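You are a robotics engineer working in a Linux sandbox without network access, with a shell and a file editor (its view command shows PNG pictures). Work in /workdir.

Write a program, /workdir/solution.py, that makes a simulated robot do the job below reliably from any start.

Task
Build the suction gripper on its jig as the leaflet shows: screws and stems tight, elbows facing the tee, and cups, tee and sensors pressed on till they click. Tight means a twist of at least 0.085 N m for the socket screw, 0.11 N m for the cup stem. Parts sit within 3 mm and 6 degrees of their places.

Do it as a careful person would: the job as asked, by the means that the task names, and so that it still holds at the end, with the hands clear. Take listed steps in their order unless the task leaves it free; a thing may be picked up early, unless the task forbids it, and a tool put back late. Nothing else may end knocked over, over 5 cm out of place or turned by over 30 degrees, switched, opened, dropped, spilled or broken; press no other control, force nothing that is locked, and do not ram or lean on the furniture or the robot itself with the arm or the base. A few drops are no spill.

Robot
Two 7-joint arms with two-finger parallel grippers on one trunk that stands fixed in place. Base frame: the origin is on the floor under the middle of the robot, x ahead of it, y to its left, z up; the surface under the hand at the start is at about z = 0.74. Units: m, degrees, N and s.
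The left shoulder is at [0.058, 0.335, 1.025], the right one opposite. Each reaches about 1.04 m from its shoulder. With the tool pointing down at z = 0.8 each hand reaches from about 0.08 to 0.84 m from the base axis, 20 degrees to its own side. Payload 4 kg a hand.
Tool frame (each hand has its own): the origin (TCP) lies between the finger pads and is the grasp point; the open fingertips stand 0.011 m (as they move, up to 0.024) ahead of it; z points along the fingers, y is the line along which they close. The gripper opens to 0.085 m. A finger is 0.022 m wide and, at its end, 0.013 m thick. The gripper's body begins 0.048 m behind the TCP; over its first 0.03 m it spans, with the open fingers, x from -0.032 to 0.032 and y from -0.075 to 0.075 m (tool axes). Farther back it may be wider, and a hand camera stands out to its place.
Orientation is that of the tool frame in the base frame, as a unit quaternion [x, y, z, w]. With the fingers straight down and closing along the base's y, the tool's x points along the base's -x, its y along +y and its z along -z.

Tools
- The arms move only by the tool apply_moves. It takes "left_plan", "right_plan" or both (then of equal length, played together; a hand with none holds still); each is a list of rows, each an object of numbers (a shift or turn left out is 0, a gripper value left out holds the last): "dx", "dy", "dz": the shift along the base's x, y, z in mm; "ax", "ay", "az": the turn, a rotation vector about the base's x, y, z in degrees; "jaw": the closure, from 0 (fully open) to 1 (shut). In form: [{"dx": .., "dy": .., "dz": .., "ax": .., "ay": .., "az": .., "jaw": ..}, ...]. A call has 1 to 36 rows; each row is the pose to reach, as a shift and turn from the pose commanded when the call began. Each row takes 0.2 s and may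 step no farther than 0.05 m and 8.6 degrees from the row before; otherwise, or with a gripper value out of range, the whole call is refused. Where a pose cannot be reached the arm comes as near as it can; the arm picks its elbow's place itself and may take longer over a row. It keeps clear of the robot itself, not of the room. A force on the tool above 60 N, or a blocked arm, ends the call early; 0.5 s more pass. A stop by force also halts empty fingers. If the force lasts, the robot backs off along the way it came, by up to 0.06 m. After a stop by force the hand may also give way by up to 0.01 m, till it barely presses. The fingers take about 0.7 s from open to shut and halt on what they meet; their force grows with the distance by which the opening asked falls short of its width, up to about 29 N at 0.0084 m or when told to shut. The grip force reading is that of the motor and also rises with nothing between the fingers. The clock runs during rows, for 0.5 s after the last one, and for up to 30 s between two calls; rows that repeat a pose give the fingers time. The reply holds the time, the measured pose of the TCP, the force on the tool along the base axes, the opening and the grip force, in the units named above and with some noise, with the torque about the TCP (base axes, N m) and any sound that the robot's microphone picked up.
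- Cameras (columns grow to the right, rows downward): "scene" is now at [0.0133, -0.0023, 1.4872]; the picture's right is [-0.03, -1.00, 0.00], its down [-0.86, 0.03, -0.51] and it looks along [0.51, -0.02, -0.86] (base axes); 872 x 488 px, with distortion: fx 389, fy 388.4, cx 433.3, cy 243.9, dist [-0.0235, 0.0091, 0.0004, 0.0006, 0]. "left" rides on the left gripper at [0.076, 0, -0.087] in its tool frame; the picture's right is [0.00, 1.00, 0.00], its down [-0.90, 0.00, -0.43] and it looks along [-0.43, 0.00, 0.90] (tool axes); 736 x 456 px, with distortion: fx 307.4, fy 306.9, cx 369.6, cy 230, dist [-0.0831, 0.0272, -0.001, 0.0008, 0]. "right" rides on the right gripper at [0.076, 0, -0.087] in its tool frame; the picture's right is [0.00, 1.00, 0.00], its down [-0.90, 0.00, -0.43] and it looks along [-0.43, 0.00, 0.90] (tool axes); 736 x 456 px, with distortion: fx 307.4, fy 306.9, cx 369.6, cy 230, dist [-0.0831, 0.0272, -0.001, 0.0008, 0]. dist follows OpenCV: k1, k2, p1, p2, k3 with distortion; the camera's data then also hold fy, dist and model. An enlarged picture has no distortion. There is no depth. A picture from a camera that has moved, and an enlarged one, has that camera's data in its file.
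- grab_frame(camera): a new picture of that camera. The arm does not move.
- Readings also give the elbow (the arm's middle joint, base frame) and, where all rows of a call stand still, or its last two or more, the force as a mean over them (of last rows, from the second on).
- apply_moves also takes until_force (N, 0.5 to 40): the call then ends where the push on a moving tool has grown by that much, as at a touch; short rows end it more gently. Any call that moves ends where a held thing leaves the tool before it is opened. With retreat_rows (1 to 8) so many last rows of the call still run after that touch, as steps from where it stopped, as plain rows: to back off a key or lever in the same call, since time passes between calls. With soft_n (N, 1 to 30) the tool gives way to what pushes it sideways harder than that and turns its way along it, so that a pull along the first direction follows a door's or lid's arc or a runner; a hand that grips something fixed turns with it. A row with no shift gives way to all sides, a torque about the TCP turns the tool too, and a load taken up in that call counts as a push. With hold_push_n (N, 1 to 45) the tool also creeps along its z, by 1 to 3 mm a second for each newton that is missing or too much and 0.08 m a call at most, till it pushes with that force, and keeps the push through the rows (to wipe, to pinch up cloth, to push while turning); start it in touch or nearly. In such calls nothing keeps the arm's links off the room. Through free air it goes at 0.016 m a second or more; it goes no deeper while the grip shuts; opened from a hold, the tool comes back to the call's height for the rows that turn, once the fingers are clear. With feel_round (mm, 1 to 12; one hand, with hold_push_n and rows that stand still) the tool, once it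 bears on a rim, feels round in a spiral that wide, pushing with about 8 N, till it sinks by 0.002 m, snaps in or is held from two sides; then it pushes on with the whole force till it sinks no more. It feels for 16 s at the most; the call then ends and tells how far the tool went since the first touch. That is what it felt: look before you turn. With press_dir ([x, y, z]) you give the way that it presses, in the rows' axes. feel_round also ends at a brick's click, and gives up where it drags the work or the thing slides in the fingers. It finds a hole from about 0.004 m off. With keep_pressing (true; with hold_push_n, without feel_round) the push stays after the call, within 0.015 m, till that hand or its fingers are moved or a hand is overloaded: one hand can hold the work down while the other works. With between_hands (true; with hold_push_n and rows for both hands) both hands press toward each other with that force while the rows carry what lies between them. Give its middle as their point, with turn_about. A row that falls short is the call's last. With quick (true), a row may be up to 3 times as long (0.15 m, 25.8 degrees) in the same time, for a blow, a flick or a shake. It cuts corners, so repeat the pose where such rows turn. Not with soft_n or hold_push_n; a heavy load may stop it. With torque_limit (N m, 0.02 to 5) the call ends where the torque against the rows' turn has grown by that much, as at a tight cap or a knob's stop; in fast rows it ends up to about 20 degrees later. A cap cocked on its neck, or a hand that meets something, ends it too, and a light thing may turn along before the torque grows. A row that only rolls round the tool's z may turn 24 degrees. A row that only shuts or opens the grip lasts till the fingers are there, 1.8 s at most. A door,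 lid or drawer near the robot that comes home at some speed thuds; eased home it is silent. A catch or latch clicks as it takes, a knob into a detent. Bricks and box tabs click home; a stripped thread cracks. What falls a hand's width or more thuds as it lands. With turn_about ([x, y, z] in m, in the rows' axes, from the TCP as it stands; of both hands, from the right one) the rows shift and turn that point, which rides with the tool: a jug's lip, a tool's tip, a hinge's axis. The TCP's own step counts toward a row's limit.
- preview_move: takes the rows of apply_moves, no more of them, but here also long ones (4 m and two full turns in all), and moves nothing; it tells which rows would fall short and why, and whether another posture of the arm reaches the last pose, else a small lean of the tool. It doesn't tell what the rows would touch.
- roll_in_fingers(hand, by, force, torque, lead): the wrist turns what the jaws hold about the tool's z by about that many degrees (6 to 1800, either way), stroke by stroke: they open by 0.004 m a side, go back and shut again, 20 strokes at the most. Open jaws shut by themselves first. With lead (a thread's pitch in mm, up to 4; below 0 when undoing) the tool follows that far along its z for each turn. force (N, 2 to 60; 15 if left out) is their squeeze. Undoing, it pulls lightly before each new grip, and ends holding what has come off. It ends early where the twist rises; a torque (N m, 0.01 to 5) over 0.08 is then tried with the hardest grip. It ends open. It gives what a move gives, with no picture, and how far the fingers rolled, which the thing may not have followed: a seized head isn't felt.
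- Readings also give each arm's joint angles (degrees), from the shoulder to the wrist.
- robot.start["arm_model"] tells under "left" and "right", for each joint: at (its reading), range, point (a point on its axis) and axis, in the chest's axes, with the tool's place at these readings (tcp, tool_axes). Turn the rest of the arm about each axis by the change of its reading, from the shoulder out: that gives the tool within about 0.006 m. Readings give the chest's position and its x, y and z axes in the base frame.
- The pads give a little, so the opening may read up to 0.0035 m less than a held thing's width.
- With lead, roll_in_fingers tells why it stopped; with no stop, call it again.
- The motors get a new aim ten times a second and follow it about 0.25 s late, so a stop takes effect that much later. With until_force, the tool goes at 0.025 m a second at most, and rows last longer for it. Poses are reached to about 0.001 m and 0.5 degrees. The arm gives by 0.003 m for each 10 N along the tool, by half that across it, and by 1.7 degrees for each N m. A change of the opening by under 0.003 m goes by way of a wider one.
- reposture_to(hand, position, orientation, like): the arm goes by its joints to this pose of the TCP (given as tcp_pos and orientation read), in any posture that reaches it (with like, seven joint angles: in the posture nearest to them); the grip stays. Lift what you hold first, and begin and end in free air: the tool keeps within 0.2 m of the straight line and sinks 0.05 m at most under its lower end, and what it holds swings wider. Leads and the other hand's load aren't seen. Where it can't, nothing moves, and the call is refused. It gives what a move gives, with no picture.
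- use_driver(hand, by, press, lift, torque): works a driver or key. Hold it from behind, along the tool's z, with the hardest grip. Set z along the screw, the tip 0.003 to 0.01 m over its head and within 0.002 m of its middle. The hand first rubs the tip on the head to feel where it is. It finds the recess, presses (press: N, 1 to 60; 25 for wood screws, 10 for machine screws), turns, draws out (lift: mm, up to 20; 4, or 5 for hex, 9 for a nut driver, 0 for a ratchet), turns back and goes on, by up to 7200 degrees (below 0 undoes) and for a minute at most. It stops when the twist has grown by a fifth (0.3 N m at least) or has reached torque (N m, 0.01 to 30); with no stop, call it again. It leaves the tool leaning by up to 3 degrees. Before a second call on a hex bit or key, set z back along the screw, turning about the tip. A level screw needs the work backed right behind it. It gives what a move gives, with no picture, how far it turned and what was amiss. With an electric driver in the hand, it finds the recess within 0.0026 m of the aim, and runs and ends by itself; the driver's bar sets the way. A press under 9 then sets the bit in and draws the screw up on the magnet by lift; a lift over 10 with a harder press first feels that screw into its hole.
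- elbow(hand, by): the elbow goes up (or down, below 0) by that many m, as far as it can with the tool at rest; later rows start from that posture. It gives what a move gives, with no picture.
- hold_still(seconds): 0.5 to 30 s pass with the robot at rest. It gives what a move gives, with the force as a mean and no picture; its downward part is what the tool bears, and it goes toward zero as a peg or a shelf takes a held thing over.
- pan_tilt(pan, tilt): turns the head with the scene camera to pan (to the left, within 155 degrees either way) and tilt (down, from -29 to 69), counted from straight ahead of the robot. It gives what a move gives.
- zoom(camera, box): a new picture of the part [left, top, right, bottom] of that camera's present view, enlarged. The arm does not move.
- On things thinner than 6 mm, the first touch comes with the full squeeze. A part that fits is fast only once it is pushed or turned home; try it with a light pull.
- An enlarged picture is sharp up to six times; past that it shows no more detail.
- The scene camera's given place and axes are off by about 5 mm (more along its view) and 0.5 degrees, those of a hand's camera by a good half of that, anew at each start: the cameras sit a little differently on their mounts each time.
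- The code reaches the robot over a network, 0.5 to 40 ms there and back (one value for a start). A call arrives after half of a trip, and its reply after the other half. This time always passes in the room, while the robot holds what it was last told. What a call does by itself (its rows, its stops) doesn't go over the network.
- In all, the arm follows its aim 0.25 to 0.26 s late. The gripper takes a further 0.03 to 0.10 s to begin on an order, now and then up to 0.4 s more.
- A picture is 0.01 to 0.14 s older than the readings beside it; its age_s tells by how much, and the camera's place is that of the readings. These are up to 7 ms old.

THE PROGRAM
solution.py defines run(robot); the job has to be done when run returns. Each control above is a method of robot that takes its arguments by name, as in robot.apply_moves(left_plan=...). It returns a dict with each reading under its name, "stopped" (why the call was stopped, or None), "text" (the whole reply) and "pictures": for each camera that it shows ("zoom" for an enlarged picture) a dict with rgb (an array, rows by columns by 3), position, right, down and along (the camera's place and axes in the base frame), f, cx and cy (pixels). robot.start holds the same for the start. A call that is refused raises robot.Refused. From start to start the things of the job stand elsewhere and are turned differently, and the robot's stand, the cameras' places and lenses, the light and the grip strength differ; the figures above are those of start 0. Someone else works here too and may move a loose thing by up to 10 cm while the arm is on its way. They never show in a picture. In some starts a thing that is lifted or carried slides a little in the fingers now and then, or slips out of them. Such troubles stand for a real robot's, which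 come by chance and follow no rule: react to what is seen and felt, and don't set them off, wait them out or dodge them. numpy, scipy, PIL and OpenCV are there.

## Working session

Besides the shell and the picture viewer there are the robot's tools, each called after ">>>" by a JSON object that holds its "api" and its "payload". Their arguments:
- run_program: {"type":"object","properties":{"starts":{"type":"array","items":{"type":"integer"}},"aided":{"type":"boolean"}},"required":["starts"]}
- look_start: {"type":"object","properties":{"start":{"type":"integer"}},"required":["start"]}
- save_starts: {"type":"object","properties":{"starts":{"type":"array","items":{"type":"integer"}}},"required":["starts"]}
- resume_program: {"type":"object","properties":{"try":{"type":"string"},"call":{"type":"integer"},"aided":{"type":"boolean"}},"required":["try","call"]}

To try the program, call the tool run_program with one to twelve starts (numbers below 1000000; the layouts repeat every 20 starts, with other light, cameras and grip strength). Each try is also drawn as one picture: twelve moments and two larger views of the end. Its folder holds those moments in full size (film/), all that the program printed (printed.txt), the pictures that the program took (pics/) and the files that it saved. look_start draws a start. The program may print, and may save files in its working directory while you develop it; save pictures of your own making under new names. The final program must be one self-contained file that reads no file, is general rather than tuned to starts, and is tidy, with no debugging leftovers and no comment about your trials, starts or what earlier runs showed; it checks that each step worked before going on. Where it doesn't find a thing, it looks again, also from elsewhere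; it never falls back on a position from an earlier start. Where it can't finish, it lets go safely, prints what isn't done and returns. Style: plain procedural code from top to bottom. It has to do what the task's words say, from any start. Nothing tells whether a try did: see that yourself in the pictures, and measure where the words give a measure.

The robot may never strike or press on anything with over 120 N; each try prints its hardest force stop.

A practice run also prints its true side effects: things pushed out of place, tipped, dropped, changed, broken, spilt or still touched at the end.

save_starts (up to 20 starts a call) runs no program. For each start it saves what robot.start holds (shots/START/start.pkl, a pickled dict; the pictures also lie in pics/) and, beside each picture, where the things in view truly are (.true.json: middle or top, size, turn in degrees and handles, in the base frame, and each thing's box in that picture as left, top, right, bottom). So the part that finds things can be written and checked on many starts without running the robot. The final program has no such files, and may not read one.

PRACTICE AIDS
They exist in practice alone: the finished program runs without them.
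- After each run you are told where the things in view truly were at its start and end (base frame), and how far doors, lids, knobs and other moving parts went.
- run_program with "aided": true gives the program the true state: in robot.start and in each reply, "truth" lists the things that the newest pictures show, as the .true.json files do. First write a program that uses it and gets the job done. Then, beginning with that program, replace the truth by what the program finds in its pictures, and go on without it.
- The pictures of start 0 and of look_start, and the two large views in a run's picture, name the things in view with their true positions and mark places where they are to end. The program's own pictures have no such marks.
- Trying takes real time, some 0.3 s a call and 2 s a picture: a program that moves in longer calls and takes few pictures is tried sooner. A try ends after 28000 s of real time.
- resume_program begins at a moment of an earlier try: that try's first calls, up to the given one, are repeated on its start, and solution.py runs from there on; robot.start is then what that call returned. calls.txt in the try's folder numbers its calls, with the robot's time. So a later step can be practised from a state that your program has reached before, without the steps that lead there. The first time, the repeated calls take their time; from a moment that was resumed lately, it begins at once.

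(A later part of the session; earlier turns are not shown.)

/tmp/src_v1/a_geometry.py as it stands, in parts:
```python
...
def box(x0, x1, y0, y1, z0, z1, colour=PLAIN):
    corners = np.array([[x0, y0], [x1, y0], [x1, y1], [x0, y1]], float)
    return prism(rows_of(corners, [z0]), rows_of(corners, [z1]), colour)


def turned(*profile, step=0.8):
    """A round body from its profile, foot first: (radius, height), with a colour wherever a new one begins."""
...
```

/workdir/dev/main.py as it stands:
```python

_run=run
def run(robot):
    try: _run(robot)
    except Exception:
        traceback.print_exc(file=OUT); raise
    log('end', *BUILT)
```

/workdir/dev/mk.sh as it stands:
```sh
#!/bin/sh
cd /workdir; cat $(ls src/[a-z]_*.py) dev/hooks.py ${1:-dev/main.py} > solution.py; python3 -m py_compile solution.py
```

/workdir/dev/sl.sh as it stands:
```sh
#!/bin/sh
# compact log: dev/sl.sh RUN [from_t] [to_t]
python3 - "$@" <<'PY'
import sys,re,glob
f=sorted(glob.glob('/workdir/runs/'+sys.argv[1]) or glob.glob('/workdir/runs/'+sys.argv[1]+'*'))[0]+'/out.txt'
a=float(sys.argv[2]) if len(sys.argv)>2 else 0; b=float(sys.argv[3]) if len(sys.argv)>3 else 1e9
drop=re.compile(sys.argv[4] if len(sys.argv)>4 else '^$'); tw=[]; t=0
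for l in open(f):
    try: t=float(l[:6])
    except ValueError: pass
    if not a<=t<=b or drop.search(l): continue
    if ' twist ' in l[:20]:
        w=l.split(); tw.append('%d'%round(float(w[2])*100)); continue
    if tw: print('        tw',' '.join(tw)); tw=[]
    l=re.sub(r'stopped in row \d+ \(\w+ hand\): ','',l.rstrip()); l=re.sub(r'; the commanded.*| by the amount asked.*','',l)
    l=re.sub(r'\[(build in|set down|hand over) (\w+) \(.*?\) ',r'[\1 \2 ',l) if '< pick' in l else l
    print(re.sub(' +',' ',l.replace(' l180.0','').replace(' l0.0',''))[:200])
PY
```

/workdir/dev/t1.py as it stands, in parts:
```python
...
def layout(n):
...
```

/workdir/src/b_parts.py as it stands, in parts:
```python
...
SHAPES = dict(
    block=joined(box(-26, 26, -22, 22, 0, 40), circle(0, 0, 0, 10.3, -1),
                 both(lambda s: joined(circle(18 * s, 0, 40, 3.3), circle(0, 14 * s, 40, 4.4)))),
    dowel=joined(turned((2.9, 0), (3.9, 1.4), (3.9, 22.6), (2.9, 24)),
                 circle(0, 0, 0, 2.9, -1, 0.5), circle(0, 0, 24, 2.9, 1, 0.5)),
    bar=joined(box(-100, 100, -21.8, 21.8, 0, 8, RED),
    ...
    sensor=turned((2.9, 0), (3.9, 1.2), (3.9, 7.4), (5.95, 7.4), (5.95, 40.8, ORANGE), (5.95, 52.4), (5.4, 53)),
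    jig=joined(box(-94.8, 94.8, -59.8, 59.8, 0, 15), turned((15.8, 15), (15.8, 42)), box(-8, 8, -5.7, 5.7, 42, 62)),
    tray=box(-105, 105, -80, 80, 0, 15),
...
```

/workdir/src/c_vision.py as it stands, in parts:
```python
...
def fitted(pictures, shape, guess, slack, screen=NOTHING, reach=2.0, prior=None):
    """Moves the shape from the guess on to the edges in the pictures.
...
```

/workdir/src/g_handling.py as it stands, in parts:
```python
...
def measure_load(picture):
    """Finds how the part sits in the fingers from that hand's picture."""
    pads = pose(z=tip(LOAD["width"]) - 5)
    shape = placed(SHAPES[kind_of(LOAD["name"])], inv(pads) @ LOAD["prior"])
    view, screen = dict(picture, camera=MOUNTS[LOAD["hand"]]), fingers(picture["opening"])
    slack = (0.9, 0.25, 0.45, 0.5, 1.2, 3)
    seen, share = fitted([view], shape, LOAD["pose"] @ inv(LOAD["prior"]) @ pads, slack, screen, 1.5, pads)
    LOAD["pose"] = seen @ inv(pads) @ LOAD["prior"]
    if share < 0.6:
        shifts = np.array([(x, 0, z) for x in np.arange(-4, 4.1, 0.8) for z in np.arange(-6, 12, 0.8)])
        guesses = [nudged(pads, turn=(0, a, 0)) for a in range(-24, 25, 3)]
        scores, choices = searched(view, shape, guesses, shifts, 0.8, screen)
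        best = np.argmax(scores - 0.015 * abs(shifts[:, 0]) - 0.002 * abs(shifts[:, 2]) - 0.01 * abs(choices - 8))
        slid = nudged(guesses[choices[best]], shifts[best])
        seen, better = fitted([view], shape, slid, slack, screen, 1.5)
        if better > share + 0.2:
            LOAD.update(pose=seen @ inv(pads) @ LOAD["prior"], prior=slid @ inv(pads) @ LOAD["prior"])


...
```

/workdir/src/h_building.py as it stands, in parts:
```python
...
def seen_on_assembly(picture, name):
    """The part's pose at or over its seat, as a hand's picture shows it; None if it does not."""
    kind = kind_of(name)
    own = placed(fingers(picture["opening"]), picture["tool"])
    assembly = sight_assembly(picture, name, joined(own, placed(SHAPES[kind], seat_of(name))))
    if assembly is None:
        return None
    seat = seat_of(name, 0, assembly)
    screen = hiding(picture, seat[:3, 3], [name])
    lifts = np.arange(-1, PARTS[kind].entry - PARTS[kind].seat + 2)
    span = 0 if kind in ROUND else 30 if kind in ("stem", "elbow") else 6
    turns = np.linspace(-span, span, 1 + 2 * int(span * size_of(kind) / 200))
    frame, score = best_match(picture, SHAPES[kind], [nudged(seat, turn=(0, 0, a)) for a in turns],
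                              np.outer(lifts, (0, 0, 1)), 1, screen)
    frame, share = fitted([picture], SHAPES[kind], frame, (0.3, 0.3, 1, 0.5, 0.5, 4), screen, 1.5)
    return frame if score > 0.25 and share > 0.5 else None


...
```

View /workdir/v/a.png

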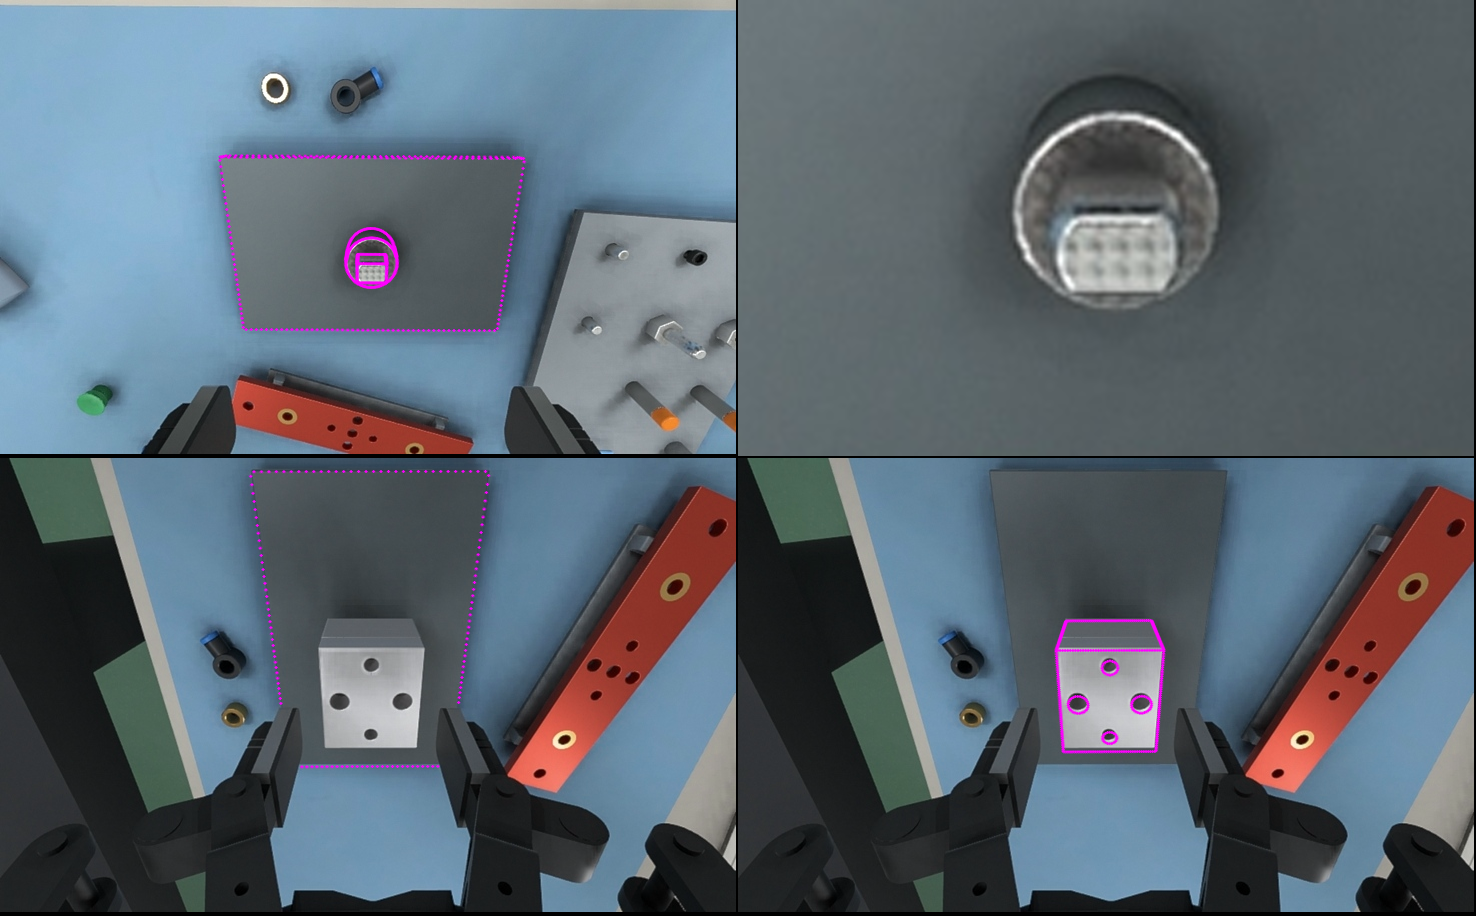

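```bash
cd /workdir && cat > dev/ed.py <<'EOF'
import os; os.chdir('/workdir')
def _f(f): return [ 'src/'+x for x in os.listdir('src') if x.startswith(f+'_')][0] if len(f)==1 else f
def sub(f,a,b):
    f=_f(f); s=open(f).read(); assert s.count(a)>=1,(f,a); open(f,'w').write(s.replace(a,b))
def between(f,a,b,new):
    f=_f(f); s=open(f).read(); i=s.index(a); j=s.index(b,i) if b else len(s); open(f,'w').write(s[:i]+new+s[j:])
EOF
python3 - <<'EOF'
exec(open('/workdir/dev/ed.py').read())
sub('h','''    frame, share = fitted([picture], SHAPES[kind], frame, (0.3, 0.3, 1, 0.5, 0.5, 4), screen, 1.5)
''','''    play_room = 2 if name in ("block", "bar") else 0.3
    frame, share = fitted([picture], SHAPES[kind], frame, (play_room, play_room, 1, 0.5, 0.5, 4), screen, 1.5 + play_room)
''')
sub('g','if share < 0.6:','if share < 0.45:'); sub('g','better > share + 0.2','better > share + 0.25')
sub('b','turned((15.8, 15), (15.8, 42)), box(-8, 8, -5.7, 5.7, 42, 62)','turned((16, 15), (16, 41.6)), box(-8.5, 8.5, -5.8, 5.8, 42, 61.5)')
EOF
dev/mk.sh
```

```text
(no output)
```

>>> {"api": "run_program", "payload": {"starts": [1,2,3], "aided": true}}

```text
start 1: the program crashed; ended at 1911 s after 834 calls; force stops 0; side effects: none; picture: runs/021_start1/film.png
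truly, at the start (base frame, m): head block middle [0.364, -0.306, 0.76], turned 177.0 degrees; cross bar middle [0.62, -0.1, 0.76], turned -90.0 degrees; dowel pin middle [0.425, 0.075, 0.757], turned -86.0 degrees; banjo elbow middle [0.56, -0.138, 0.746], turned -68.0 degrees; brass spacer middle [0.557, -0.042, 0.745], turned -124.0 degrees; dowel pin middle [0.48, 0.078, 0.757], turned -86.0 degrees; banjo elbow middle [0.578, -0.251, 0.746], turned 71.0 degrees; brass spacer middle [0.578, -0.395, 0.745], turned 128.0 degrees; socket screw middle [0.418, 0.182, 0.755], turned -86.0 degrees; socket screw middle [0.421, 0.128, 0.755], turned -86.0 degrees; cup stem middle [0.473, 0.186, 0.772], turned -86.0 degrees; cup stem middle [0.476, 0.132, 0.772], turned -86.0 degrees; suction cup middle [0.467, -0.377, 0.749], turned 115.0 degrees; suction cup middle [0.547, -0.343, 0.749], turned 2.0 degrees; plate sensor middle [0.528, 0.189, 0.773], turned -86.0 degrees; plate sensor middle [0.531, 0.135, 0.773], turned -86.0 degrees
truly, at the end (base frame, m): head block middle [0.46, -0.1, 0.802], turned -92.0 degrees; cross bar middle [0.46, -0.1, 0.826], turned -91.0 degrees; dowel pin middle [0.474, -0.1, 0.822], turned -8.0 degrees; banjo elbow middle [0.461, -0.052, 0.849], turned -90.0 degrees; brass spacer middle [0.458, -0.155, 0.86], turned 160.0 degrees; dowel pin middle [0.446, -0.1, 0.822], turned -103.0 degrees; banjo elbow middle [0.459, -0.148, 0.849], turned 88.0 degrees; brass spacer middle [0.461, -0.045, 0.86], turned -142.0 degrees; socket screw middle [0.461, -0.082, 0.826], turned 68.0 degrees; socket screw middle [0.46, -0.118, 0.826], turned 73.0 degrees; cup stem middle [0.461, -0.045, 0.848], turned -99.0 degrees; cup stem middle [0.458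, -0.155, 0.848], turned -83.0 degrees; suction cup middle [0.461, -0.045, 0.874], turned -170.0 degrees; suction cup middle [0.458, -0.155, 0.874], turned 90.0 degrees; plate sensor middle [0.462, -0.014, 0.85], turned -169.0 degrees; plate sensor middle [0.458, -0.186, 0.85], turned -26.0 degrees
Traceback (most recent call last):
  File "solution.py", line 1762, in run
    try: _run(robot)
         ~~~~^^^^^^^
  File "solution.py", line 1676, in run
    build()
    ~~~~~^^
  File "solution.py", line 1665, in build
    if survey() and all(build_in(name) for name in STEPS):
                    ~~~^^^^^^^^^^^^^^^^^^^^^^^^^^^^^^^^^^
  File "solution.py", line 1665, in <genexpr>
    if survey() and all(build_in(name) for name in STEPS):
                        ~~~~~~~~^^^^^^
  File "solution.py", line 1727, in g
    try: r=f(*a,**k)
           ~^^^^^^^^
  File "solution.py", line 1595, in build_in
    if name not in THINGS and not (search(name, last) or search(name, last)):
                                                         ~~~~~~^^^^^^^^^^^^
  File "solution.py", line 1727, in g
    try: r=f(*a,**k)
           ~^^^^^^^^
  File "solution.py", line 1039, in search
    for _, frame, _ in leads(kind, last):
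                       ~~~~~^^^^^^^^^^^^
  File "solution.py", line 1033, in leads
    yield from (item for item in sightings_from_hand(kind, point) if item[0] > 0.35)
  File "solution.py", line 1033, in <genexpr>
    yield from (item for item in sightings_from_hand(kind, point) if item[0] > 0.35)
                                 ~~~~~~~~~~~~~~~~~~~^^^^^^^^^^^^^
  File "solution.py", line 1021, in sightings_from_hand
    travel(hand, goal, WIDE)
    ~~~~~~^^^^^^^^^^^^^^^^^^
  File "solution.py", line 758, in travel
    park(OTHER[hand])
    ~~~~^^^^^^^^^^^^^
  File "solution.py", line 753, in park
    swing(hand, goal)
    ~~~~~^^^^^^^^^^^^
  File "solution.py", line 728, in swing
    act("reposture_to", hand=hand, position=(goal[:3, 3] / 1000).tolist(),
    ~~~^^^^^^^^^^^^^^^^^^^^^^^^^^^^^^^^^^^^^^^^^^^^^^^^^^^^^^^^^^^^^^^^^^^
  File "solution.py", line 1700, in act
    if r.get('clock',0)>CAP[0]: raise RuntimeError('dev time cap')
                                ^^^^^^^^^^^^^^^^^^^^^^^^^^^^^^^^^^
RuntimeError: dev time cap

start 2: the program ran to its end; ended at 1216 s after 638 calls; force stops 0; side effects: none; picture: runs/021_start2/film.png
truly, at the start (base frame, m): head block middle [0.348, -0.359, 0.76], turned 84.0 degrees; cross bar middle [0.545, -0.048, 0.76], turned -82.0 degrees; dowel pin middle [0.31, 0.219, 0.757], turned -103.0 degrees; banjo elbow middle [0.379, -0.145, 0.746], turned -121.0 degrees; brass spacer middle [0.519, -0.246, 0.745], turned 171.0 degrees; dowel pin middle [0.364, 0.207, 0.757], turned -103.0 degrees; banjo elbow middle [0.488, -0.365, 0.746], turned -58.0 degrees; brass spacer middle [0.288, -0.119, 0.745], turned -4.0 degrees; socket screw middle [0.335, 0.325, 0.755], turned -103.0 degrees; socket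 screw middle [0.322, 0.272, 0.755], turned -103.0 degrees; cup stem middle [0.388, 0.312, 0.772], turned -103.0 degrees; cup stem middle [0.376, 0.26, 0.772], turned -103.0 degrees; suction cup middle [0.616, -0.017, 0.749], turned -74.0 degrees; suction cup middle [0.29, -0.024, 0.749], turned 104.0 degrees; plate sensor middle [0.442, 0.3, 0.773], turned -103.0 degrees; plate sensor middle [0.43, 0.247, 0.773], turned -103.0 degrees
truly, at the end (base frame, m): head block middle [0.41, 0.0, 0.802], turned 90.0 degrees; cross bar middle [0.41, -0.001, 0.826], turned -90.0 degrees; banjo elbow middle [0.41, -0.049, 0.849], turned 89.0 degrees; brass spacer middle [0.409, 0.054, 0.86], turned -108.0 degrees; dowel pin middle [0.396, 0.0, 0.822], turned -48.0 degrees; banjo elbow middle [0.41, 0.048, 0.849], turned -86.0 degrees; brass spacer middle [0.41, -0.056, 0.86], turned 12.0 degrees; socket screw middle [0.41, 0.018, 0.826], turned 4.0 degrees; socket screw middle [0.41, -0.018, 0.826], turned 85.0 degrees; cup stem middle [0.41, 0.054, 0.848], turned -111.0 degrees; cup stem middle [0.41, -0.056, 0.848], turned -99.0 degrees; suction cup middle [0.41, 0.054, 0.874], turned -118.0 degrees; suction cup middle [0.41, -0.056, 0.874], turned 134.0 degrees; plate sensor middle [0.41, 0.085, 0.85], turned 178.0 degrees; plate sensor middle [0.41, -0.087, 0.85], turned -167.0 degrees; tube tee middle [0.41, -0.001, 0.842], turned 90.0 degrees
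The gripper is built.

start 3: the program crashed; ended at 1901 s after 789 calls; force stops 0; side effects: none; picture: runs/021_start3/film.png
truly, at the start (base frame, m): head block middle [0.581, -0.169, 0.76], turned 168.0 degrees; cross bar middle [0.679, 0.038, 0.76], turned -89.0 degrees; dowel pin middle [0.486, 0.245, 0.757], turned -92.0 degrees; banjo elbow middle [0.504, -0.138, 0.746], turned 118.0 degrees; brass spacer middle [0.68, -0.184, 0.745], turned -97.0 degrees; dowel pin middle [0.541, 0.242, 0.757], turned -92.0 degrees; banjo elbow middle [0.407, 0.075, 0.746], turned 126.0 degrees; brass spacer middle [0.689, -0.105, 0.745], turned -137.0 degrees; socket screw middle [0.49, 0.353, 0.755], turned -92.0 degrees; socket screw middle [0.488, 0.299, 0.755], turned -92.0 degrees; cup stem middle [0.545, 0.35, 0.772], turned -92.0 degrees; cup stem middle [0.543, 0.296, 0.772], turned -92.0 degrees; suction cup middle [0.454, -0.294, 0.749], turned -42.0 degrees; suction cup middle [0.595, 0.006, 0.749], turned -178.0 degrees; plate sensor middle [0.6, 0.348, 0.773], turned -92.0 degrees; plate sensor middle [0.598, 0.294, 0.773], turned -92.0 degrees
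truly, at the end (base frame, m): head block middle [0.51, 0.05, 0.802], turned -91.0 degrees; cross bar middle [0.511, 0.05, 0.826], turned -90.0 degrees; dowel pin middle [0.524, 0.05, 0.822], turned -24.0 degrees; banjo elbow middle [0.504, -0.138, 0.746], turned 118.0 degrees; brass spacer middle [0.68, -0.184, 0.745], turned -97.0 degrees; dowel pin middle [0.496, 0.051, 0.822], turned 173.0 degrees; banjo elbow middle [0.407, 0.075, 0.746], turned 126.0 degrees; brass spacer middle [0.689, -0.105, 0.745], turned -137.0 degrees; socket screw middle [0.49, 0.353, 0.755], turned -92.0 degrees; socket screw middle [0.51, 0.032, 0.826], turned 19.0 degrees; cup stem middle [0.545, 0.35, 0.772], turned -92.0 degrees; cup stem middle [0.543, 0.296, 0.772], turned -92.0 degrees; suction cup middle [0.454, -0.294, 0.749], turned -42.0 degrees; suction cup middle [0.595, 0.006, 0.749], turned -178.0 degrees; plate sensor middle [0.6, 0.348, 0.773], turned -92.0 degrees; plate sensor middle [0.598, 0.294, 0.773], turned -92.0 degrees
Traceback (most recent call last):
  File "solution.py", line 1762, in run
    try: _run(robot)
         ~~~~^^^^^^^
  File "solution.py", line 1676, in run
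    build()
    ~~~~~^^
  File "solution.py", line 1665, in build
    if survey() and all(build_in(name) for name in STEPS):
                    ~~~^^^^^^^^^^^^^^^^^^^^^^^^^^^^^^^^^^
  File "solution.py", line 1665, in <genexpr>
    if survey() and all(build_in(name) for name in STEPS):
                        ~~~~~~~~^^^^^^
  File "solution.py", line 1727, in g
    try: r=f(*a,**k)
           ~^^^^^^^^
  File "solution.py", line 1595, in build_in
    if name not in THINGS and not (search(name, last) or search(name, last)):
                                                         ~~~~~~^^^^^^^^^^^^
  File "solution.py", line 1727, in g
    try: r=f(*a,**k)
           ~^^^^^^^^
  File "solution.py", line 1042, in search
    if examine(name, point):
       ~~~~~~~^^^^^^^^^^^^^
  File "solution.py", line 1727, in g
    try: r=f(*a,**k)
           ~^^^^^^^^
  File "solution.py", line 1004, in examine
    travel(hand, goal, WIDE)
    ~~~~~~^^^^^^^^^^^^^^^^^^
  File "solution.py", line 758, in travel
    park(OTHER[hand])
    ~~~~^^^^^^^^^^^^^
  File "solution.py", line 752, in park
    rise(hand)
    ~~~~^^^^^^
  File "solution.py", line 746, in rise
    glide(hand, aloft(hand, tool(hand)))
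    ~~~~~^^^^^^^^^^^^^^^^^^^^^^^^^^^^^^^
  File "solution.py", line 717, in glide
    return follow(hand, poses, width, **options)
  File "solution.py", line 707, in follow
    reply = play(hand, rows, **options)
  File "solution.py", line 680, in play
    reply = act("apply_moves", **{f"{hand}_plan": rows}, **options)
  File "solution.py", line 1700, in act
    if r.get('clock',0)>CAP[0]: raise RuntimeError('dev time cap')
                                ^^^^^^^^^^^^^^^^^^^^^^^^^^^^^^^^^^
RuntimeError: dev time cap
```

```bash
cd /workdir && sed -i 's/traceback.print_exc(file=OUT); raise/traceback.print_exc(file=OUT); print("STOPPED BY", repr(sys.exc_info()[1]))/' dev/main.py && dev/sl.sh 021_start2 60 2000 '  fit |choose_grip.*build in|< carry|< pick.*True|< build_in|< inspect|< insert = True|push_down|sight_assembly.*\(|> insert|< look.*True|run_down|is_fast|seen_on|start_thread|measure_load' | cut -c1-150
```

```text
 75.1 > build_in #38 dowel 1
 109.9 ! #52 left (425.2 0.8 848.4 y-89.5 l179.8) F [-0.7, -0.5, -0.5] op 7.60 force
 111.8 > build_in #55 dowel 2
 132.1 ! #68 left (396.8 0.7 848.2 y-45.0 l179.9) F [0.8, -1.2, 1.5] op 7.90 force
 133.9 > build_in #71 bar
 152.7 ! #84 left (408.4 -1.8 856.9 y-90.6 l179.4) F [0.1, -0.2, -1.2] op 44.00 force
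 157.9 ! #89 left (411.0 -0.4 855.5 y-91.1 l179.8) F [-0.6, 0.6, -1.9] op 44.00 force
 166.9 > build_in #97 screw 1
 189.4 ! #110 left (410.8 -18.0 866.4 y58.7 l179.8) F [0.5, -0.3, -0.3] op 9.70 force
 196.2 ! #115 left (410.3 -17.1 860.9 y59.3 l179.6) F [-0.2, -1.6, 0.3] op 9.70 force
 204.3 ! #116 left (410.6 -17.0 858.5 y124.3 l179.4) F [0.8, -1.5, 3.8] op 9.70 {'hold_push_n': 4.0}
 271.1 > tighten #137 left screw 1
 285.2 ! #146 left (408.3 -23.7 853.8 y-107.7 l179.9) F [-0.8, 0.2, -0.5] op 9.40 the torque grew
        tw 4 5 6 11
 300.8 ! #158 left (407.7 -23.9 855.5 y-116.0 l179.7) F [-0.6, -0.3, -0.6] op 8.50 the torque grew
        tw 6
 306.2 ! #163 left (413.0 -26.3 854.5 y-76.0) F [0.5, 0.2, -0.6] op 9.60 the torque grew
        tw 11 6 6 7 5 8 3 6 7 7 0 -4 -1 -6 -4 -8 -3
 323.2 ! #184 left (411.4 -24.7 854.6 y-81.9 l179.8) F [0.3, -0.6, 0.8] op 9.90 the torque grew
        tw 2 6 7 7 6 3 8 7 3 2 -2 -3 -1 -6 -2
 338.9 ! #203 left (412.6 -23.5 854.7 y-67.0) F [0.9, -1.4, 1.0] op 8.90 the torque grew
        tw 10 17
 340.3 < tighten = True
 342.2 > build_in #208 screw 2
 368.9 ! #221 left (411.0 19.2 862.0 y58.6 l176.9) F [-0.2, 0.9, 0.8] op 9.00 force
 376.9 ! #222 left (409.0 19.5 860.9 y123.8 l177.0) F [-2.6, 2.0, 4.1] op 8.40 {'hold_push_n': 4.0}
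 445.3 ! #242 left (416.2 16.8 862.3 y157.2 l179.4) F [-0.2, -0.6, -0.1] op 3.90 the held thing left the tool one
 449.2 > tighten #245 left screw 2
 455.4 ! #250 left (408.6 26.6 854.9 y-82.3 l179.4) F [0.3, -0.8, -0.3] op 8.90 the torque grew
        tw 6 8 8 9 15 11 13
 460.4 < tighten = True
 462.3 > build_in #260 stem 1
 488.1 ! #273 left (407.5 -55.9 880.2 y59.9 l179.9) F [0.2, 0.4, 0.9] op 8.70 force
 496.2 ! #274 left (409.3 -55.3 877.3 y125.0) F [-0.5, 0.4, 4.1] op 8.70 {'hold_push_n': 4.0}
 540.0 > tighten #291 left stem 1
 548.1 ! #296 left (408.6 -54.6 860.5 y-61.8 l179.6) F [-0.3, -0.5, 0.3] op 16.90 the torque grew
        tw 14 14 15 19
 551.0 < tighten = True
 552.8 > build_in #303 stem 2
 577.2 ! #316 left (411.4 53.3 879.9 y58.6 l179.6) F [-0.2, 1.6, -0.2] op 8.90 force
 585.2 ! #317 left (411.2 54.1 879.0 y123.4 l179.8) F [-2.6, 2.3, 2.6] op 8.90 {'hold_push_n': 4.0}
 626.7 > tighten #333 left stem 2
 633.3 ! #338 left (410.4 54.3 861.9 y-45.4 l179.7) F [-1.9, 0.4, -0.1] op 19.40 the torque grew
        tw 14 15 17
 635.4 < tighten = True
 637.3 > build_in #344 elbow 1
 637.3 < choose_grip elbow 1 = [set down right (375.2 -150.3 767.3 y58.2 l165.0) 17.70 14]
 662.9 > set_down #354
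 667.7 ! #356 right (359.9 -200.5 768.6 y59.5 l169.8) F [0.2, 0.1, 0.1] op 17.60 force
 669.7 > examine #358 elbow 1 [361.9, -197.2, 748.0] 30
 684.8 sightings [pic39] 0.54 (365.5 -190.1 740.0 y-121.6) 0.18 (365.5 -190.7 740.0 y19.5) 0.16 (366.0 -190.2 740.0 y141.1)
 684.8 sightings [pic40] 0.66 (366.7 -190.1 740.0 y-121.6) 0.19 (366.4 -190.3 740.0 y4.9) 0.17 (366.0 -190.2 740.0 y126.5)
 684.8 < examine = True (366.2 -190.4 740.0 y-121.3) TRUE [0.3, -0.8, -0.5] y-121.0 t0 11s
 684.8 < set_down = True 12s
 721.8 > build_in #382 elbow 2
 754.9 > build_in #398 spacer 1
 777.8 ! #411 right (409.2 -55.1 881.3 y89.2 l179.8) F [0.1, 0.7, 0.5] op 16.00 force
 779.9 > build_in #414 spacer 2
 804.3 > build_in #430 cup 1
 804.3 < choose_grip cup 1 = [set down left (303.2 -23.7 767.2 y-180.0 l165.0) 21.50 14] 14s
 835.0 < look left cup 1 = False (290.0 -23.7 740.0 y0.0) TRUE [0.0, -0.3, 0.1] y104.0 t0
 836.0 < pick cup 1 [set down left 21.50 14] = False
 836.0 > search #437 cup 1 [290.0, -23.7, 748.9]
 848.7 sightings [pic54] 0.64 (290.0 -23.7 740.0 y0.0)
 848.7 > examine #441 cup 1 [290.0, -23.7, 748.9]
 857.0 sightings [pic55] 0.69 (291.2 -25.0 740.0 y0.0) 0.15 (273.0 -37.8 747.9 y37.0 l80.0)
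 857.0 sightings [pic56] 0.77 (291.2 -25.0 740.0 y0.0) 0.18 (290.8 -6.3 747.9 y-95.7 l80.0)
 857.0 < examine = True (291.5 -24.8 740.0 y0.1) TRUE [-1.5, 0.8, 0.1] y104.0 t0 3s
 857.0 < search = True 4s
 857.0 < choose_grip cup 1 = [set down left (304.7 -24.7 767.2 y-179.9 l165.0) 21.50 14] 14s
 892.9 > set_down #458
 901.0 > examine #462 cup 1 [348.8, -200.6, 748.0] 30
 919.1 sightings [pic58] 0.70 (350.0 -200.6 740.0 y0.0) 0.24 (368.7 -199.9 747.9 y-175.0 l80.0)
 919.1 sightings [pic59] 0.84 (350.0 -200.6 740.0 y0.0) 0.20 (350.0 -219.4 747.9 y89.8 l80.0)
 919.1 < examine = True (350.2 -200.9 740.0 y0.1) TRUE [-0.2, -0.1, 0.1] y104.0 t0 3s
 919.1 < set_down = True 4s
 939.6 ! #484 right (409.4 -55.3 898.0 y89.2 l179.9) F [-0.7, -0.2, -0.7] op 21.30 force
 941.1 ! #485 right (409.2 -55.2 892.4 y89.2 l179.7) F [0.1, -1.6, 3.1] op 21.30 heard: snap {'hold_push_n': 8.0}
 941.1 < press_till_click right = True
 943.0 > build_in #488 cup 2
 960.4 < look left cup 2 = False (284.3 -23.6 755.0 y0.0) TRUE [125.7, -32.4, 110.1] y135.0 t0
 961.5 < pick cup 2 [build in left 21.48 14] = False
 961.5 > search #495 cup 2 [284.3, -23.6, 763.9]
 967.8 sightings [pic64]
 974.4 sightings [pic65 pic66 pic67] 0.33 (510.3 -58.4 747.9 y-85.2 l80.0)
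 974.4 > examine #504 cup 2 [511.0, -67.1, 749.4]
 988.6 sightings [pic68]
 988.6 sightings [pic69]
 988.6 < examine = False
 988.6 sightings [pic65 pic66 pic67] 0.53 (613.5 -17.1 740.0 y0.0)
 988.6 > examine #511 cup 2 [613.5, -17.1, 748.9]
1009.9 sightings [pic70] 0.81 (614.8 -17.1 740.0 y0.0) 0.20 (633.6 -17.2 747.9 y179.7 l80.0)
1009.9 sightings [pic71] 0.77 (616.0 -18.4 740.0 y0.0) 0.18 (616.1 0.4 747.9 y-90.5 l80.0)
1009.9 < examine = True (616.0 -17.5 737.9 y-0.0 l1.5) TRUE [0.2, 0.4, 2.2] y-74.0 t0
1009.9 < search = True 5s
1030.9 ! #533 left (408.9 56.1 894.8 y-89.7 l177.2) F [-0.2, 0.3, -0.6] op 20.70 force
1034.0 ! #535 left (410.2 56.7 890.3 y-89.8 l177.3) F [-0.7, 2.4, 8.2] op 20.70 heard: snap {'hold_push_n': 8.0}
1034.0 < press_till_click left = True
1036.2 > build_in #538 tee
1062.7 ! #551 left (410.3 -0.8 873.2 y-90.2 l179.7) F [-0.1, 0.9, 0.5] op 13.90 force
1064.2 ! #552 left (410.4 -1.1 873.0 y-90.2 l179.8) F [-1.2, 1.3, 7.6] op 13.90 {'hold_push_n': 8.0}
1065.7 ! #553 left (411.4 -1.4 874.4 y-90.2 l179.8) F [-0.9, 2.4, 11.5] op 13.90 {'hold_push_n': 11.3}
1067.2 ! #554 left (409.9 -2.0 867.7 y-90.3 l179.7) F [-1.4, -1.9, 5.6] op 13.90 heard: snap {'hold_push_n': 14.6}
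1067.2 < press_till_click left = True
1069.9 > build_in #557 sensor 1
1087.4 < sight_assembly pic79 sensor 1 . = None
1091.2 ! #570 left (410.5 -87.9 886.0 y-74.9 l179.4) F [-0.1, -0.8, 0.5] op 12.50 force
1092.7 ! #571 left (410.0 -87.5 884.0 y-74.9 l179.2) F [-0.2, -1.4, 6.9] op 12.50 {'hold_push_n': 8.0}
1094.2 ! #572 left (410.7 -89.1 880.0 y-74.9 l179.3) F [-0.2, -1.1, 8.8] op 12.50 heard: snap {'hold_push_n': 11.4}
1094.2 < press_till_click left = True
1132.1 > build_in #588 sensor 2
1161.6 ! #602 left (409.0 88.2 886.9 y-89.0) F [-0.1, -1.7, 1.1] op 12.40 force
1167.3 ! #607 left (412.4 86.2 883.4 y-90.8 l179.8) F [0.0, -0.6, 1.0] op 12.40 force
1170.3 ! #609 left (412.2 86.1 882.4 y-90.8 l179.9) F [-0.2, 2.3, 7.3] op 12.40 {'hold_push_n': 8.0}
1171.8 ! #610 left (413.8 85.3 879.1 y-90.6 l179.9) F [-0.3, 1.2, 8.0] op 12.40 heard: snap {'hold_push_n': 11.5}
1171.8 < press_till_click left = True
1182.3 < askew bar = -1.60
1195.9 < pinch (409.5 84.8 824.0 y90.1) 44 = None
1202.5 < askew bar = 0.24
1205.9 < askew elbow 1 = 0.83
1210.1 < askew elbow 2 = 1.52
1216.0 end block dowel 1 dowel 2 bar screw 1 screw 2 stem 1 stem 2 elbow 1 elbow 2 spacer 1 spacer 2 cup 1 cup 2 tee sensor 1 sensor 2
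```

```bash
cd /workdir && ls runs/021_start2/film; python3 - <<'EOF'
from PIL import Image
im=Image.open('runs/021_start2/film.png'); print(im.size)
EOF
```

```text
00_0s.png
01_59s.png
02_105s.png
03_150s.png
04_217s.png
05_308s.png
06_380s.png
07_531s.png
08_734s.png
09_923s.png
10_1082s.png
11_1216s.png
(1280, 1000)
```

View /workdir/runs/021_start2/film.png

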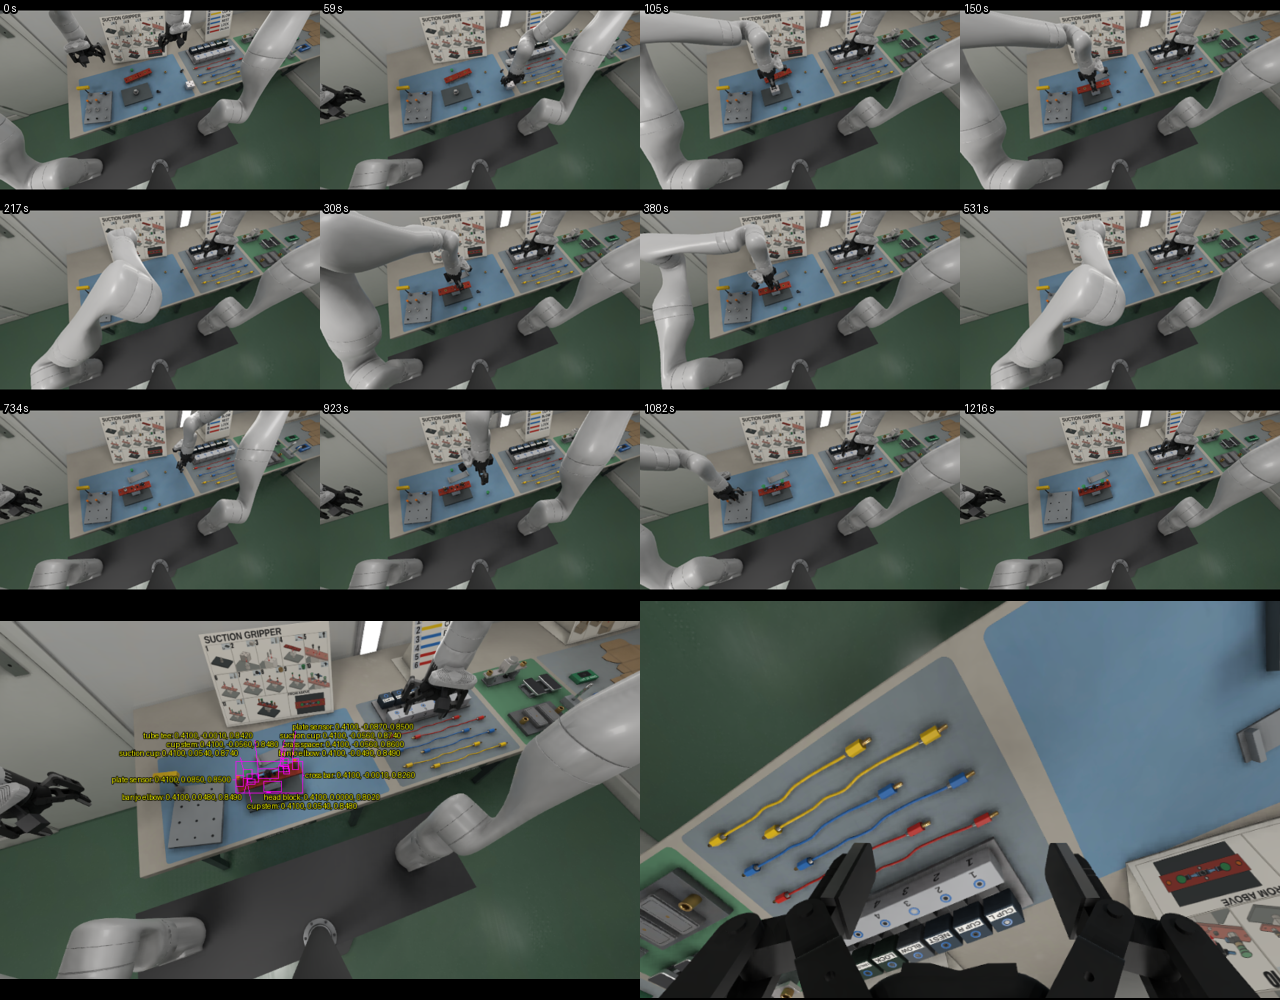

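```bash
cd /workdir && dev/sl.sh 021_start1 0 1300 '  fit |choose_grip.*build in|< carry|< pick.*True|< build_in|< inspect|< insert = True|push_down|sight_assembly.*\(|> insert|< look.*True|run_down|is_fast|seen_on|start_thread|measure_load|hold_push_n.: 4|force$|< tighten = True|> tighten|press_till' | cut -c1-150 | head -120
```

```text
 1.1 > survey #1
 6.9 < calibrate left = 1.00
 23.5 < calibrate right = 0.98
 23.5 < find_fixture jig pic5 [450 0] = True
 23.5 < find_fixture tray pic5 [498.7, 137.4] = True
 29.9 < measure_fixture tray left = True
 34.0 < measure_fixture jig left = True
 34.0 < find_fixture leaflet pic4 [730.4, -99.5] = True
 34.0 < find_loose_parts [pic6 pic7 pic8] = None
 jig (460.4 -99.5 740.0 y89.9)
 tray (504.1 133.2 740.0 y3.6)
 leaflet (677.3 5.2 740.0 y-3.7)
 neighbour (460.4 -99.5 740.0 y0.0)
 bar (619.0 -100.0 756.0 y89.9)
 rest (619.0 -100.0 740.0 y89.9)
 block (363.6 -305.2 740.0 y176.2)
 cup 1 (546.1 -342.1 740.0 y-0.1)
 cup 2 (465.8 -376.5 740.0 y-0.1)
 elbow 1 (574.9 -257.1 740.0 y-39.5)
 spacer 1 (556.8 -42.1 740.0 y0.1)
 spacer 2 (577.0 -393.5 740.0 y-0.0) 17s
 34.0 < survey = True 20s
 34.0 > build_in #21 block
 88.4 > build_in #38 dowel 1
 121.0 > build_in #55 dowel 2
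 140.3 ! #68 left (445.9 -100.3 849.7 y-135.6 l179.8) F [-0.7, -0.5, 0.4] op 8.10 force
 142.6 > build_in #71 bar
 164.8 > build_in #87 screw 1
 189.6 ! #100 left (460.0 -118.2 861.0 y59.3 l179.9) F [1.0, 0.0, 0.7] op 8.70 force
 281.0 ! #128 left (462.7 -124.7 854.2 y-72.8 l179.7) F [1.2, -0.6, 0.1] op 8.50 the torque grew
        tw 1 12 11 16
 285.9 > build_in #135 screw 2
 309.4 ! #148 left (459.7 -82.7 870.4 y58.8 l179.8) F [0.4, 1.0, -0.2] op 8.80 force
 315.9 ! #153 left (460.5 -81.3 862.6 y58.8 l179.6) F [-0.2, 0.7, -0.1] op 8.80 force
 405.6 ! #181 left (457.8 -75.5 854.6 y-78.0 l179.7) F [-1.5, 1.3, -0.1] op 8.80 the torque grew
        tw -2 11 10 11 17
 411.2 > build_in #189 stem 1
 437.6 ! #202 left (458.7 -155.3 879.6 y57.8 l179.8) F [0.7, 1.3, 0.3] op 9.00 force
 497.7 ! #224 left (460.0 -155.1 861.9 y-46.4 l179.8) F [2.1, 0.8, 0.3] op 16.90 the torque grew
        tw 13 16 19
 501.8 > build_in #230 stem 2
 525.7 ! #243 left (462.1 -44.6 878.2 y59.7 l179.6) F [-0.6, -0.3, 0.8] op 8.70 force
 585.5 ! #265 left (462.5 -45.0 861.0 y-59.8 l179.6) F [-1.9, -0.3, 0.5] op 16.60 the torque grew
        tw 15 9 13 18
 590.3 > build_in #272 elbow 1
 607.7 < look right elbow 1 = False (574.9 -257.1 740.0 y-39.5) TRUE [-2.2, 10.5, -0.5] y71.0 t0
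 608.8 < pick elbow 1 [build in right 31.35 14] = False
 608.8 > search #279 elbow 1 [580.2, -261.5, 746.5]
 618.3 sightings [pic37] 0.55 (566.8 -255.7 748.9 y70.5 l90.0) 0.52 (557.6 -132.6 740.0 y-68.1) 0.18 (539.9 -337.2 755.0 y-38.9)
 618.3 > examine #283 elbow 1 [575.2, -251.5, 748.8]
 637.8 sightings [pic38] 0.69 (575.1 -257.8 740.0 y68.1) 0.22 (575.3 -258.0 740.0 y-43.8) 0.19 (575.1 -258.0 740.0 y-136.2)
 637.8 sightings [pic39] 0.57 (576.4 -256.5 740.0 y68.1) 0.16 (576.4 -256.7 740.0 y-136.2)
 637.8 < examine = True (576.2 -256.7 740.0 y70.9) TRUE [-0.4, -0.7, -0.5] y71.0 t0 4s
 637.8 < search = True 13s
 668.3 ! #304 right (459.1 -147.6 866.6 y-1.0 l179.9) F [-0.1, 0.6, 0.9] op 31.70 force
 670.2 > build_in #307 elbow 2
 670.2 > search #307 elbow 2 [460.6, -99.9, 740.0]
 682.0 sightings [pic43 pic44 pic45] 0.57 (560.6 -134.7 748.9 y-133.8 l90.0) 0.39 (539.1 -31.9 748.9 y-17.0 l90.0) 0.31 (467.8 -127.1 755.0 y-126.5)
 682.0 > examine #312 elbow 2 [551.2, -135.1, 748.8]
 701.9 sightings [pic46] 0.69 (558.7 -132.5 740.0 y-68.1) 0.19 (558.5 -133.1 740.0 y77.8)
 701.9 sightings [pic47] 0.61 (557.4 -131.3 740.0 y-68.1) 0.20 (557.2 -131.9 740.0 y38.9) 0.16 (557.8 -131.9 740.0 y141.1)
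 701.9 < examine = True (557.6 -131.9 740.0 y-68.6) TRUE [-0.1, 0.2, -0.5] y-68.0 t0 4s
 701.9 < search = True 12s
 742.7 > build_in #336 spacer 1
 783.3 > build_in #353 spacer 2
 821.3 > build_in #370 cup 1
 842.0 ! #383 right (459.2 -155.0 891.5 y88.9 l179.2) F [2.6, -0.4, 2.8] op 20.90 heard: snap
 843.8 > build_in #386 cup 2
 865.3 ! #399 right (462.6 -42.7 892.3 y88.4 l179.8) F [0.0, 0.0, 1.3] op 20.90 heard: snap force
 867.2 > build_in #402 tee
 909.6 ! #417 left (460.4 -101.3 868.1 y-92.1) F [-0.3, -0.6, -2.3] op 13.30 heard: snap force
 911.4 > build_in #420 sensor 1
 931.3 < sight_assembly pic67 sensor 1 . = None
 934.8 ! #433 left (458.9 -188.0 890.7 y-76.7 l179.4) F [-1.5, 1.2, 0.7] op 12.10 force
 941.3 ! #438 left (457.5 -186.1 894.1 y-76.9 l177.0) F [-0.2, 0.6, 1.3] op 12.10 force
 942.8 ! #439 left (457.1 -186.0 892.7 y-76.9 l176.8) F [0.0, 1.1, 6.1] op 12.10 {'hold_push_n': 8.0}
 944.3 ! #440 left (456.5 -186.1 890.4 y-77.1 l176.8) F [0.2, 1.5, 9.6] op 12.10 {'hold_push_n': 10.7}
 945.9 ! #441 left (457.7 -186.1 886.4 y-77.1 l176.8) F [0.1, -0.4, 12.3] op 12.10 heard: snap {'hold_push_n': 13.4}
 973.2 > build_in #453 sensor 2
1010.0 ! #467 left (460.9 -12.7 884.9 y-76.2 l179.5) F [-0.5, 0.1, 0.2] op 12.40 force
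1013.3 ! #469 left (461.4 -13.3 883.7 y-75.9 l179.7) F [-0.5, 2.2, 6.7] op 12.40 {'hold_push_n': 8.0}
1014.9 ! #470 left (462.1 -11.7 879.1 y-76.0 l179.6) F [0.1, 0.1, 6.1] op 12.40 heard: snap {'hold_push_n': 10.7}
1046.4 > search #485 sensor 2 [462.2, -10.9, 760.0]
1051.8 sightings [pic78] 0.45 (518.3 -11.0 746.0 y-4.8 l90.0) 0.40 (457.2 -15.9 830.0 y0.0) 0.39 (519.7 -15.9 755.0 y0.0)
1051.8 > examine #489 sensor 2 [544.7, -13.4, 746.0]
1070.0 sightings [pic79]
1070.0 sightings [pic80]
1070.0 < examine = False
1078.0 sightings [pic81 pic82 pic83] 0.52 (451.2 -182.6 830.0 y0.0) 0.46 (458.7 -15.1 830.0 y0.0) 0.40 (569.0 -60.5 746.0 y108.4 l90.0)
1078.0 > examine #502 sensor 2 [451.2, -182.6, 856.5]
1094.7 sightings [pic84] 0.56 (451.2 -186.4 830.0 y0.0) 0.44 (442.3 -187.9 836.0 y3.6 l90.0) 0.17 (442.7 -148.7 836.0 y-18.4 l90.0)
1094.7 sightings [pic85] 0.17 (477.5 -160.6 836.0 y-116.6 l90.0) 0.16 (441.1 -192.8 836.0 y135.0 l90.0)
1094.7 < examine = False 11s
1094.7 > examine #509 sensor 2 [458.7, -15.1, 856.5]
1125.7 sightings [pic86] 0.54 (457.5 -13.9 830.0 y0.0) 0.45 (446.0 -13.1 836.0 y-1.2 l90.0) 0.19 (451.7 8.8 836.0 y-36.9 l90.0)
1125.7 sightings [pic87] 0.64 (467.0 -31.4 836.0 y45.0 l90.0) 0.50 (462.5 -20.1 830.0 y0.0) 0.34 (443.4 -27.0 836.0 y71.6 l90.0)
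1125.7 < examine = False 8s
1125.7 > examine #518 sensor 2 [561.2, -35.1, 746.0]
1148.4 sightings [pic88]
1148.4 sightings [pic89]
1148.4 < examine = False
1148.4 sightings [pic81 pic82 pic83] 0.51 (451.2 -182.6 830.0 y0.0) 0.45 (458.7 -15.1 830.0 y0.0) 0.25 (471.3 -60.6 836.0 y76.0 l90.0)
1148.4 > examine #526 sensor 2 [478.7, -35.1, 836.0]
1169.5 sightings [pic90] 0.28 (473.6 -56.3 836.0 y71.6 l90.0) 0.26 (452.2 -41.0 836.0 y26.6 l90.0) 0.20 (457.3 -0.4 836.0 y-63.4 l90.0)
1169.5 sightings [pic91]
1169.5 < examine = False 8s
1179.9 sightings [pic92] 0.69 (461.0 -28.7 836.0 y126.9 l90.0) 0.41 (443.7 49.9 755.0 y0.0) 0.27 (435.5 40.9 761.0 y108.4 l90.0)
1179.9 > examine #538 sensor 2 [456.2, -2.6, 836.0]
1202.2 sightings [pic93] 0.58 (456.2 -13.9 830.0 y0.0) 0.42 (444.8 -12.8 836.0 y-4.8 l90.0) 0.17 (451.7 7.5 836.0 y-36.9 l90.0)
1202.2 sightings [pic94] 0.56 (462.7 -35.4 836.0 y45.0 l90.0) 0.37 (462.5 -18.9 830.0 y0.0) 0.36 (483.2 -30.6 836.0 y135.0 l90.0)
1202.2 < examine = False 6s
1202.2 > examine #546 sensor 2 [443.7, 49.9, 781.5]
1221.8 sightings [pic95]
1221.8 sightings [pic96] 0.28 (425.0 46.2 746.0 y-9.5 l90.0) 0.16 (436.7 67.6 761.0 y-18.4 l90.0) 0.16 (437.2 61.1 746.0 y-36.9 l90.0)
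1221.8 < examine = False
1229.9 sightings [pic97]
1236.2 sightings [pic98]
1248.2 sightings [pic99] 0.51 (461.2 -177.6 830.0 y0.0) 0.44 (479.1 -180.5 836.0 y-132.5 l90.0) 0.17 (427.7 -171.1 836.0 y-135.0 l90.0)
1248.2 > examine #567 sensor 2 [461.2, -177.6, 856.5]
1275.3 sightings [pic100] 0.51 (452.5 -185.1 830.0 y0.0) 0.35 (441.7 -196.3 836.0 y20.6 l90.0) 0.30 (445.2 -147.4 836.0 y-18.4 l90.0)
```

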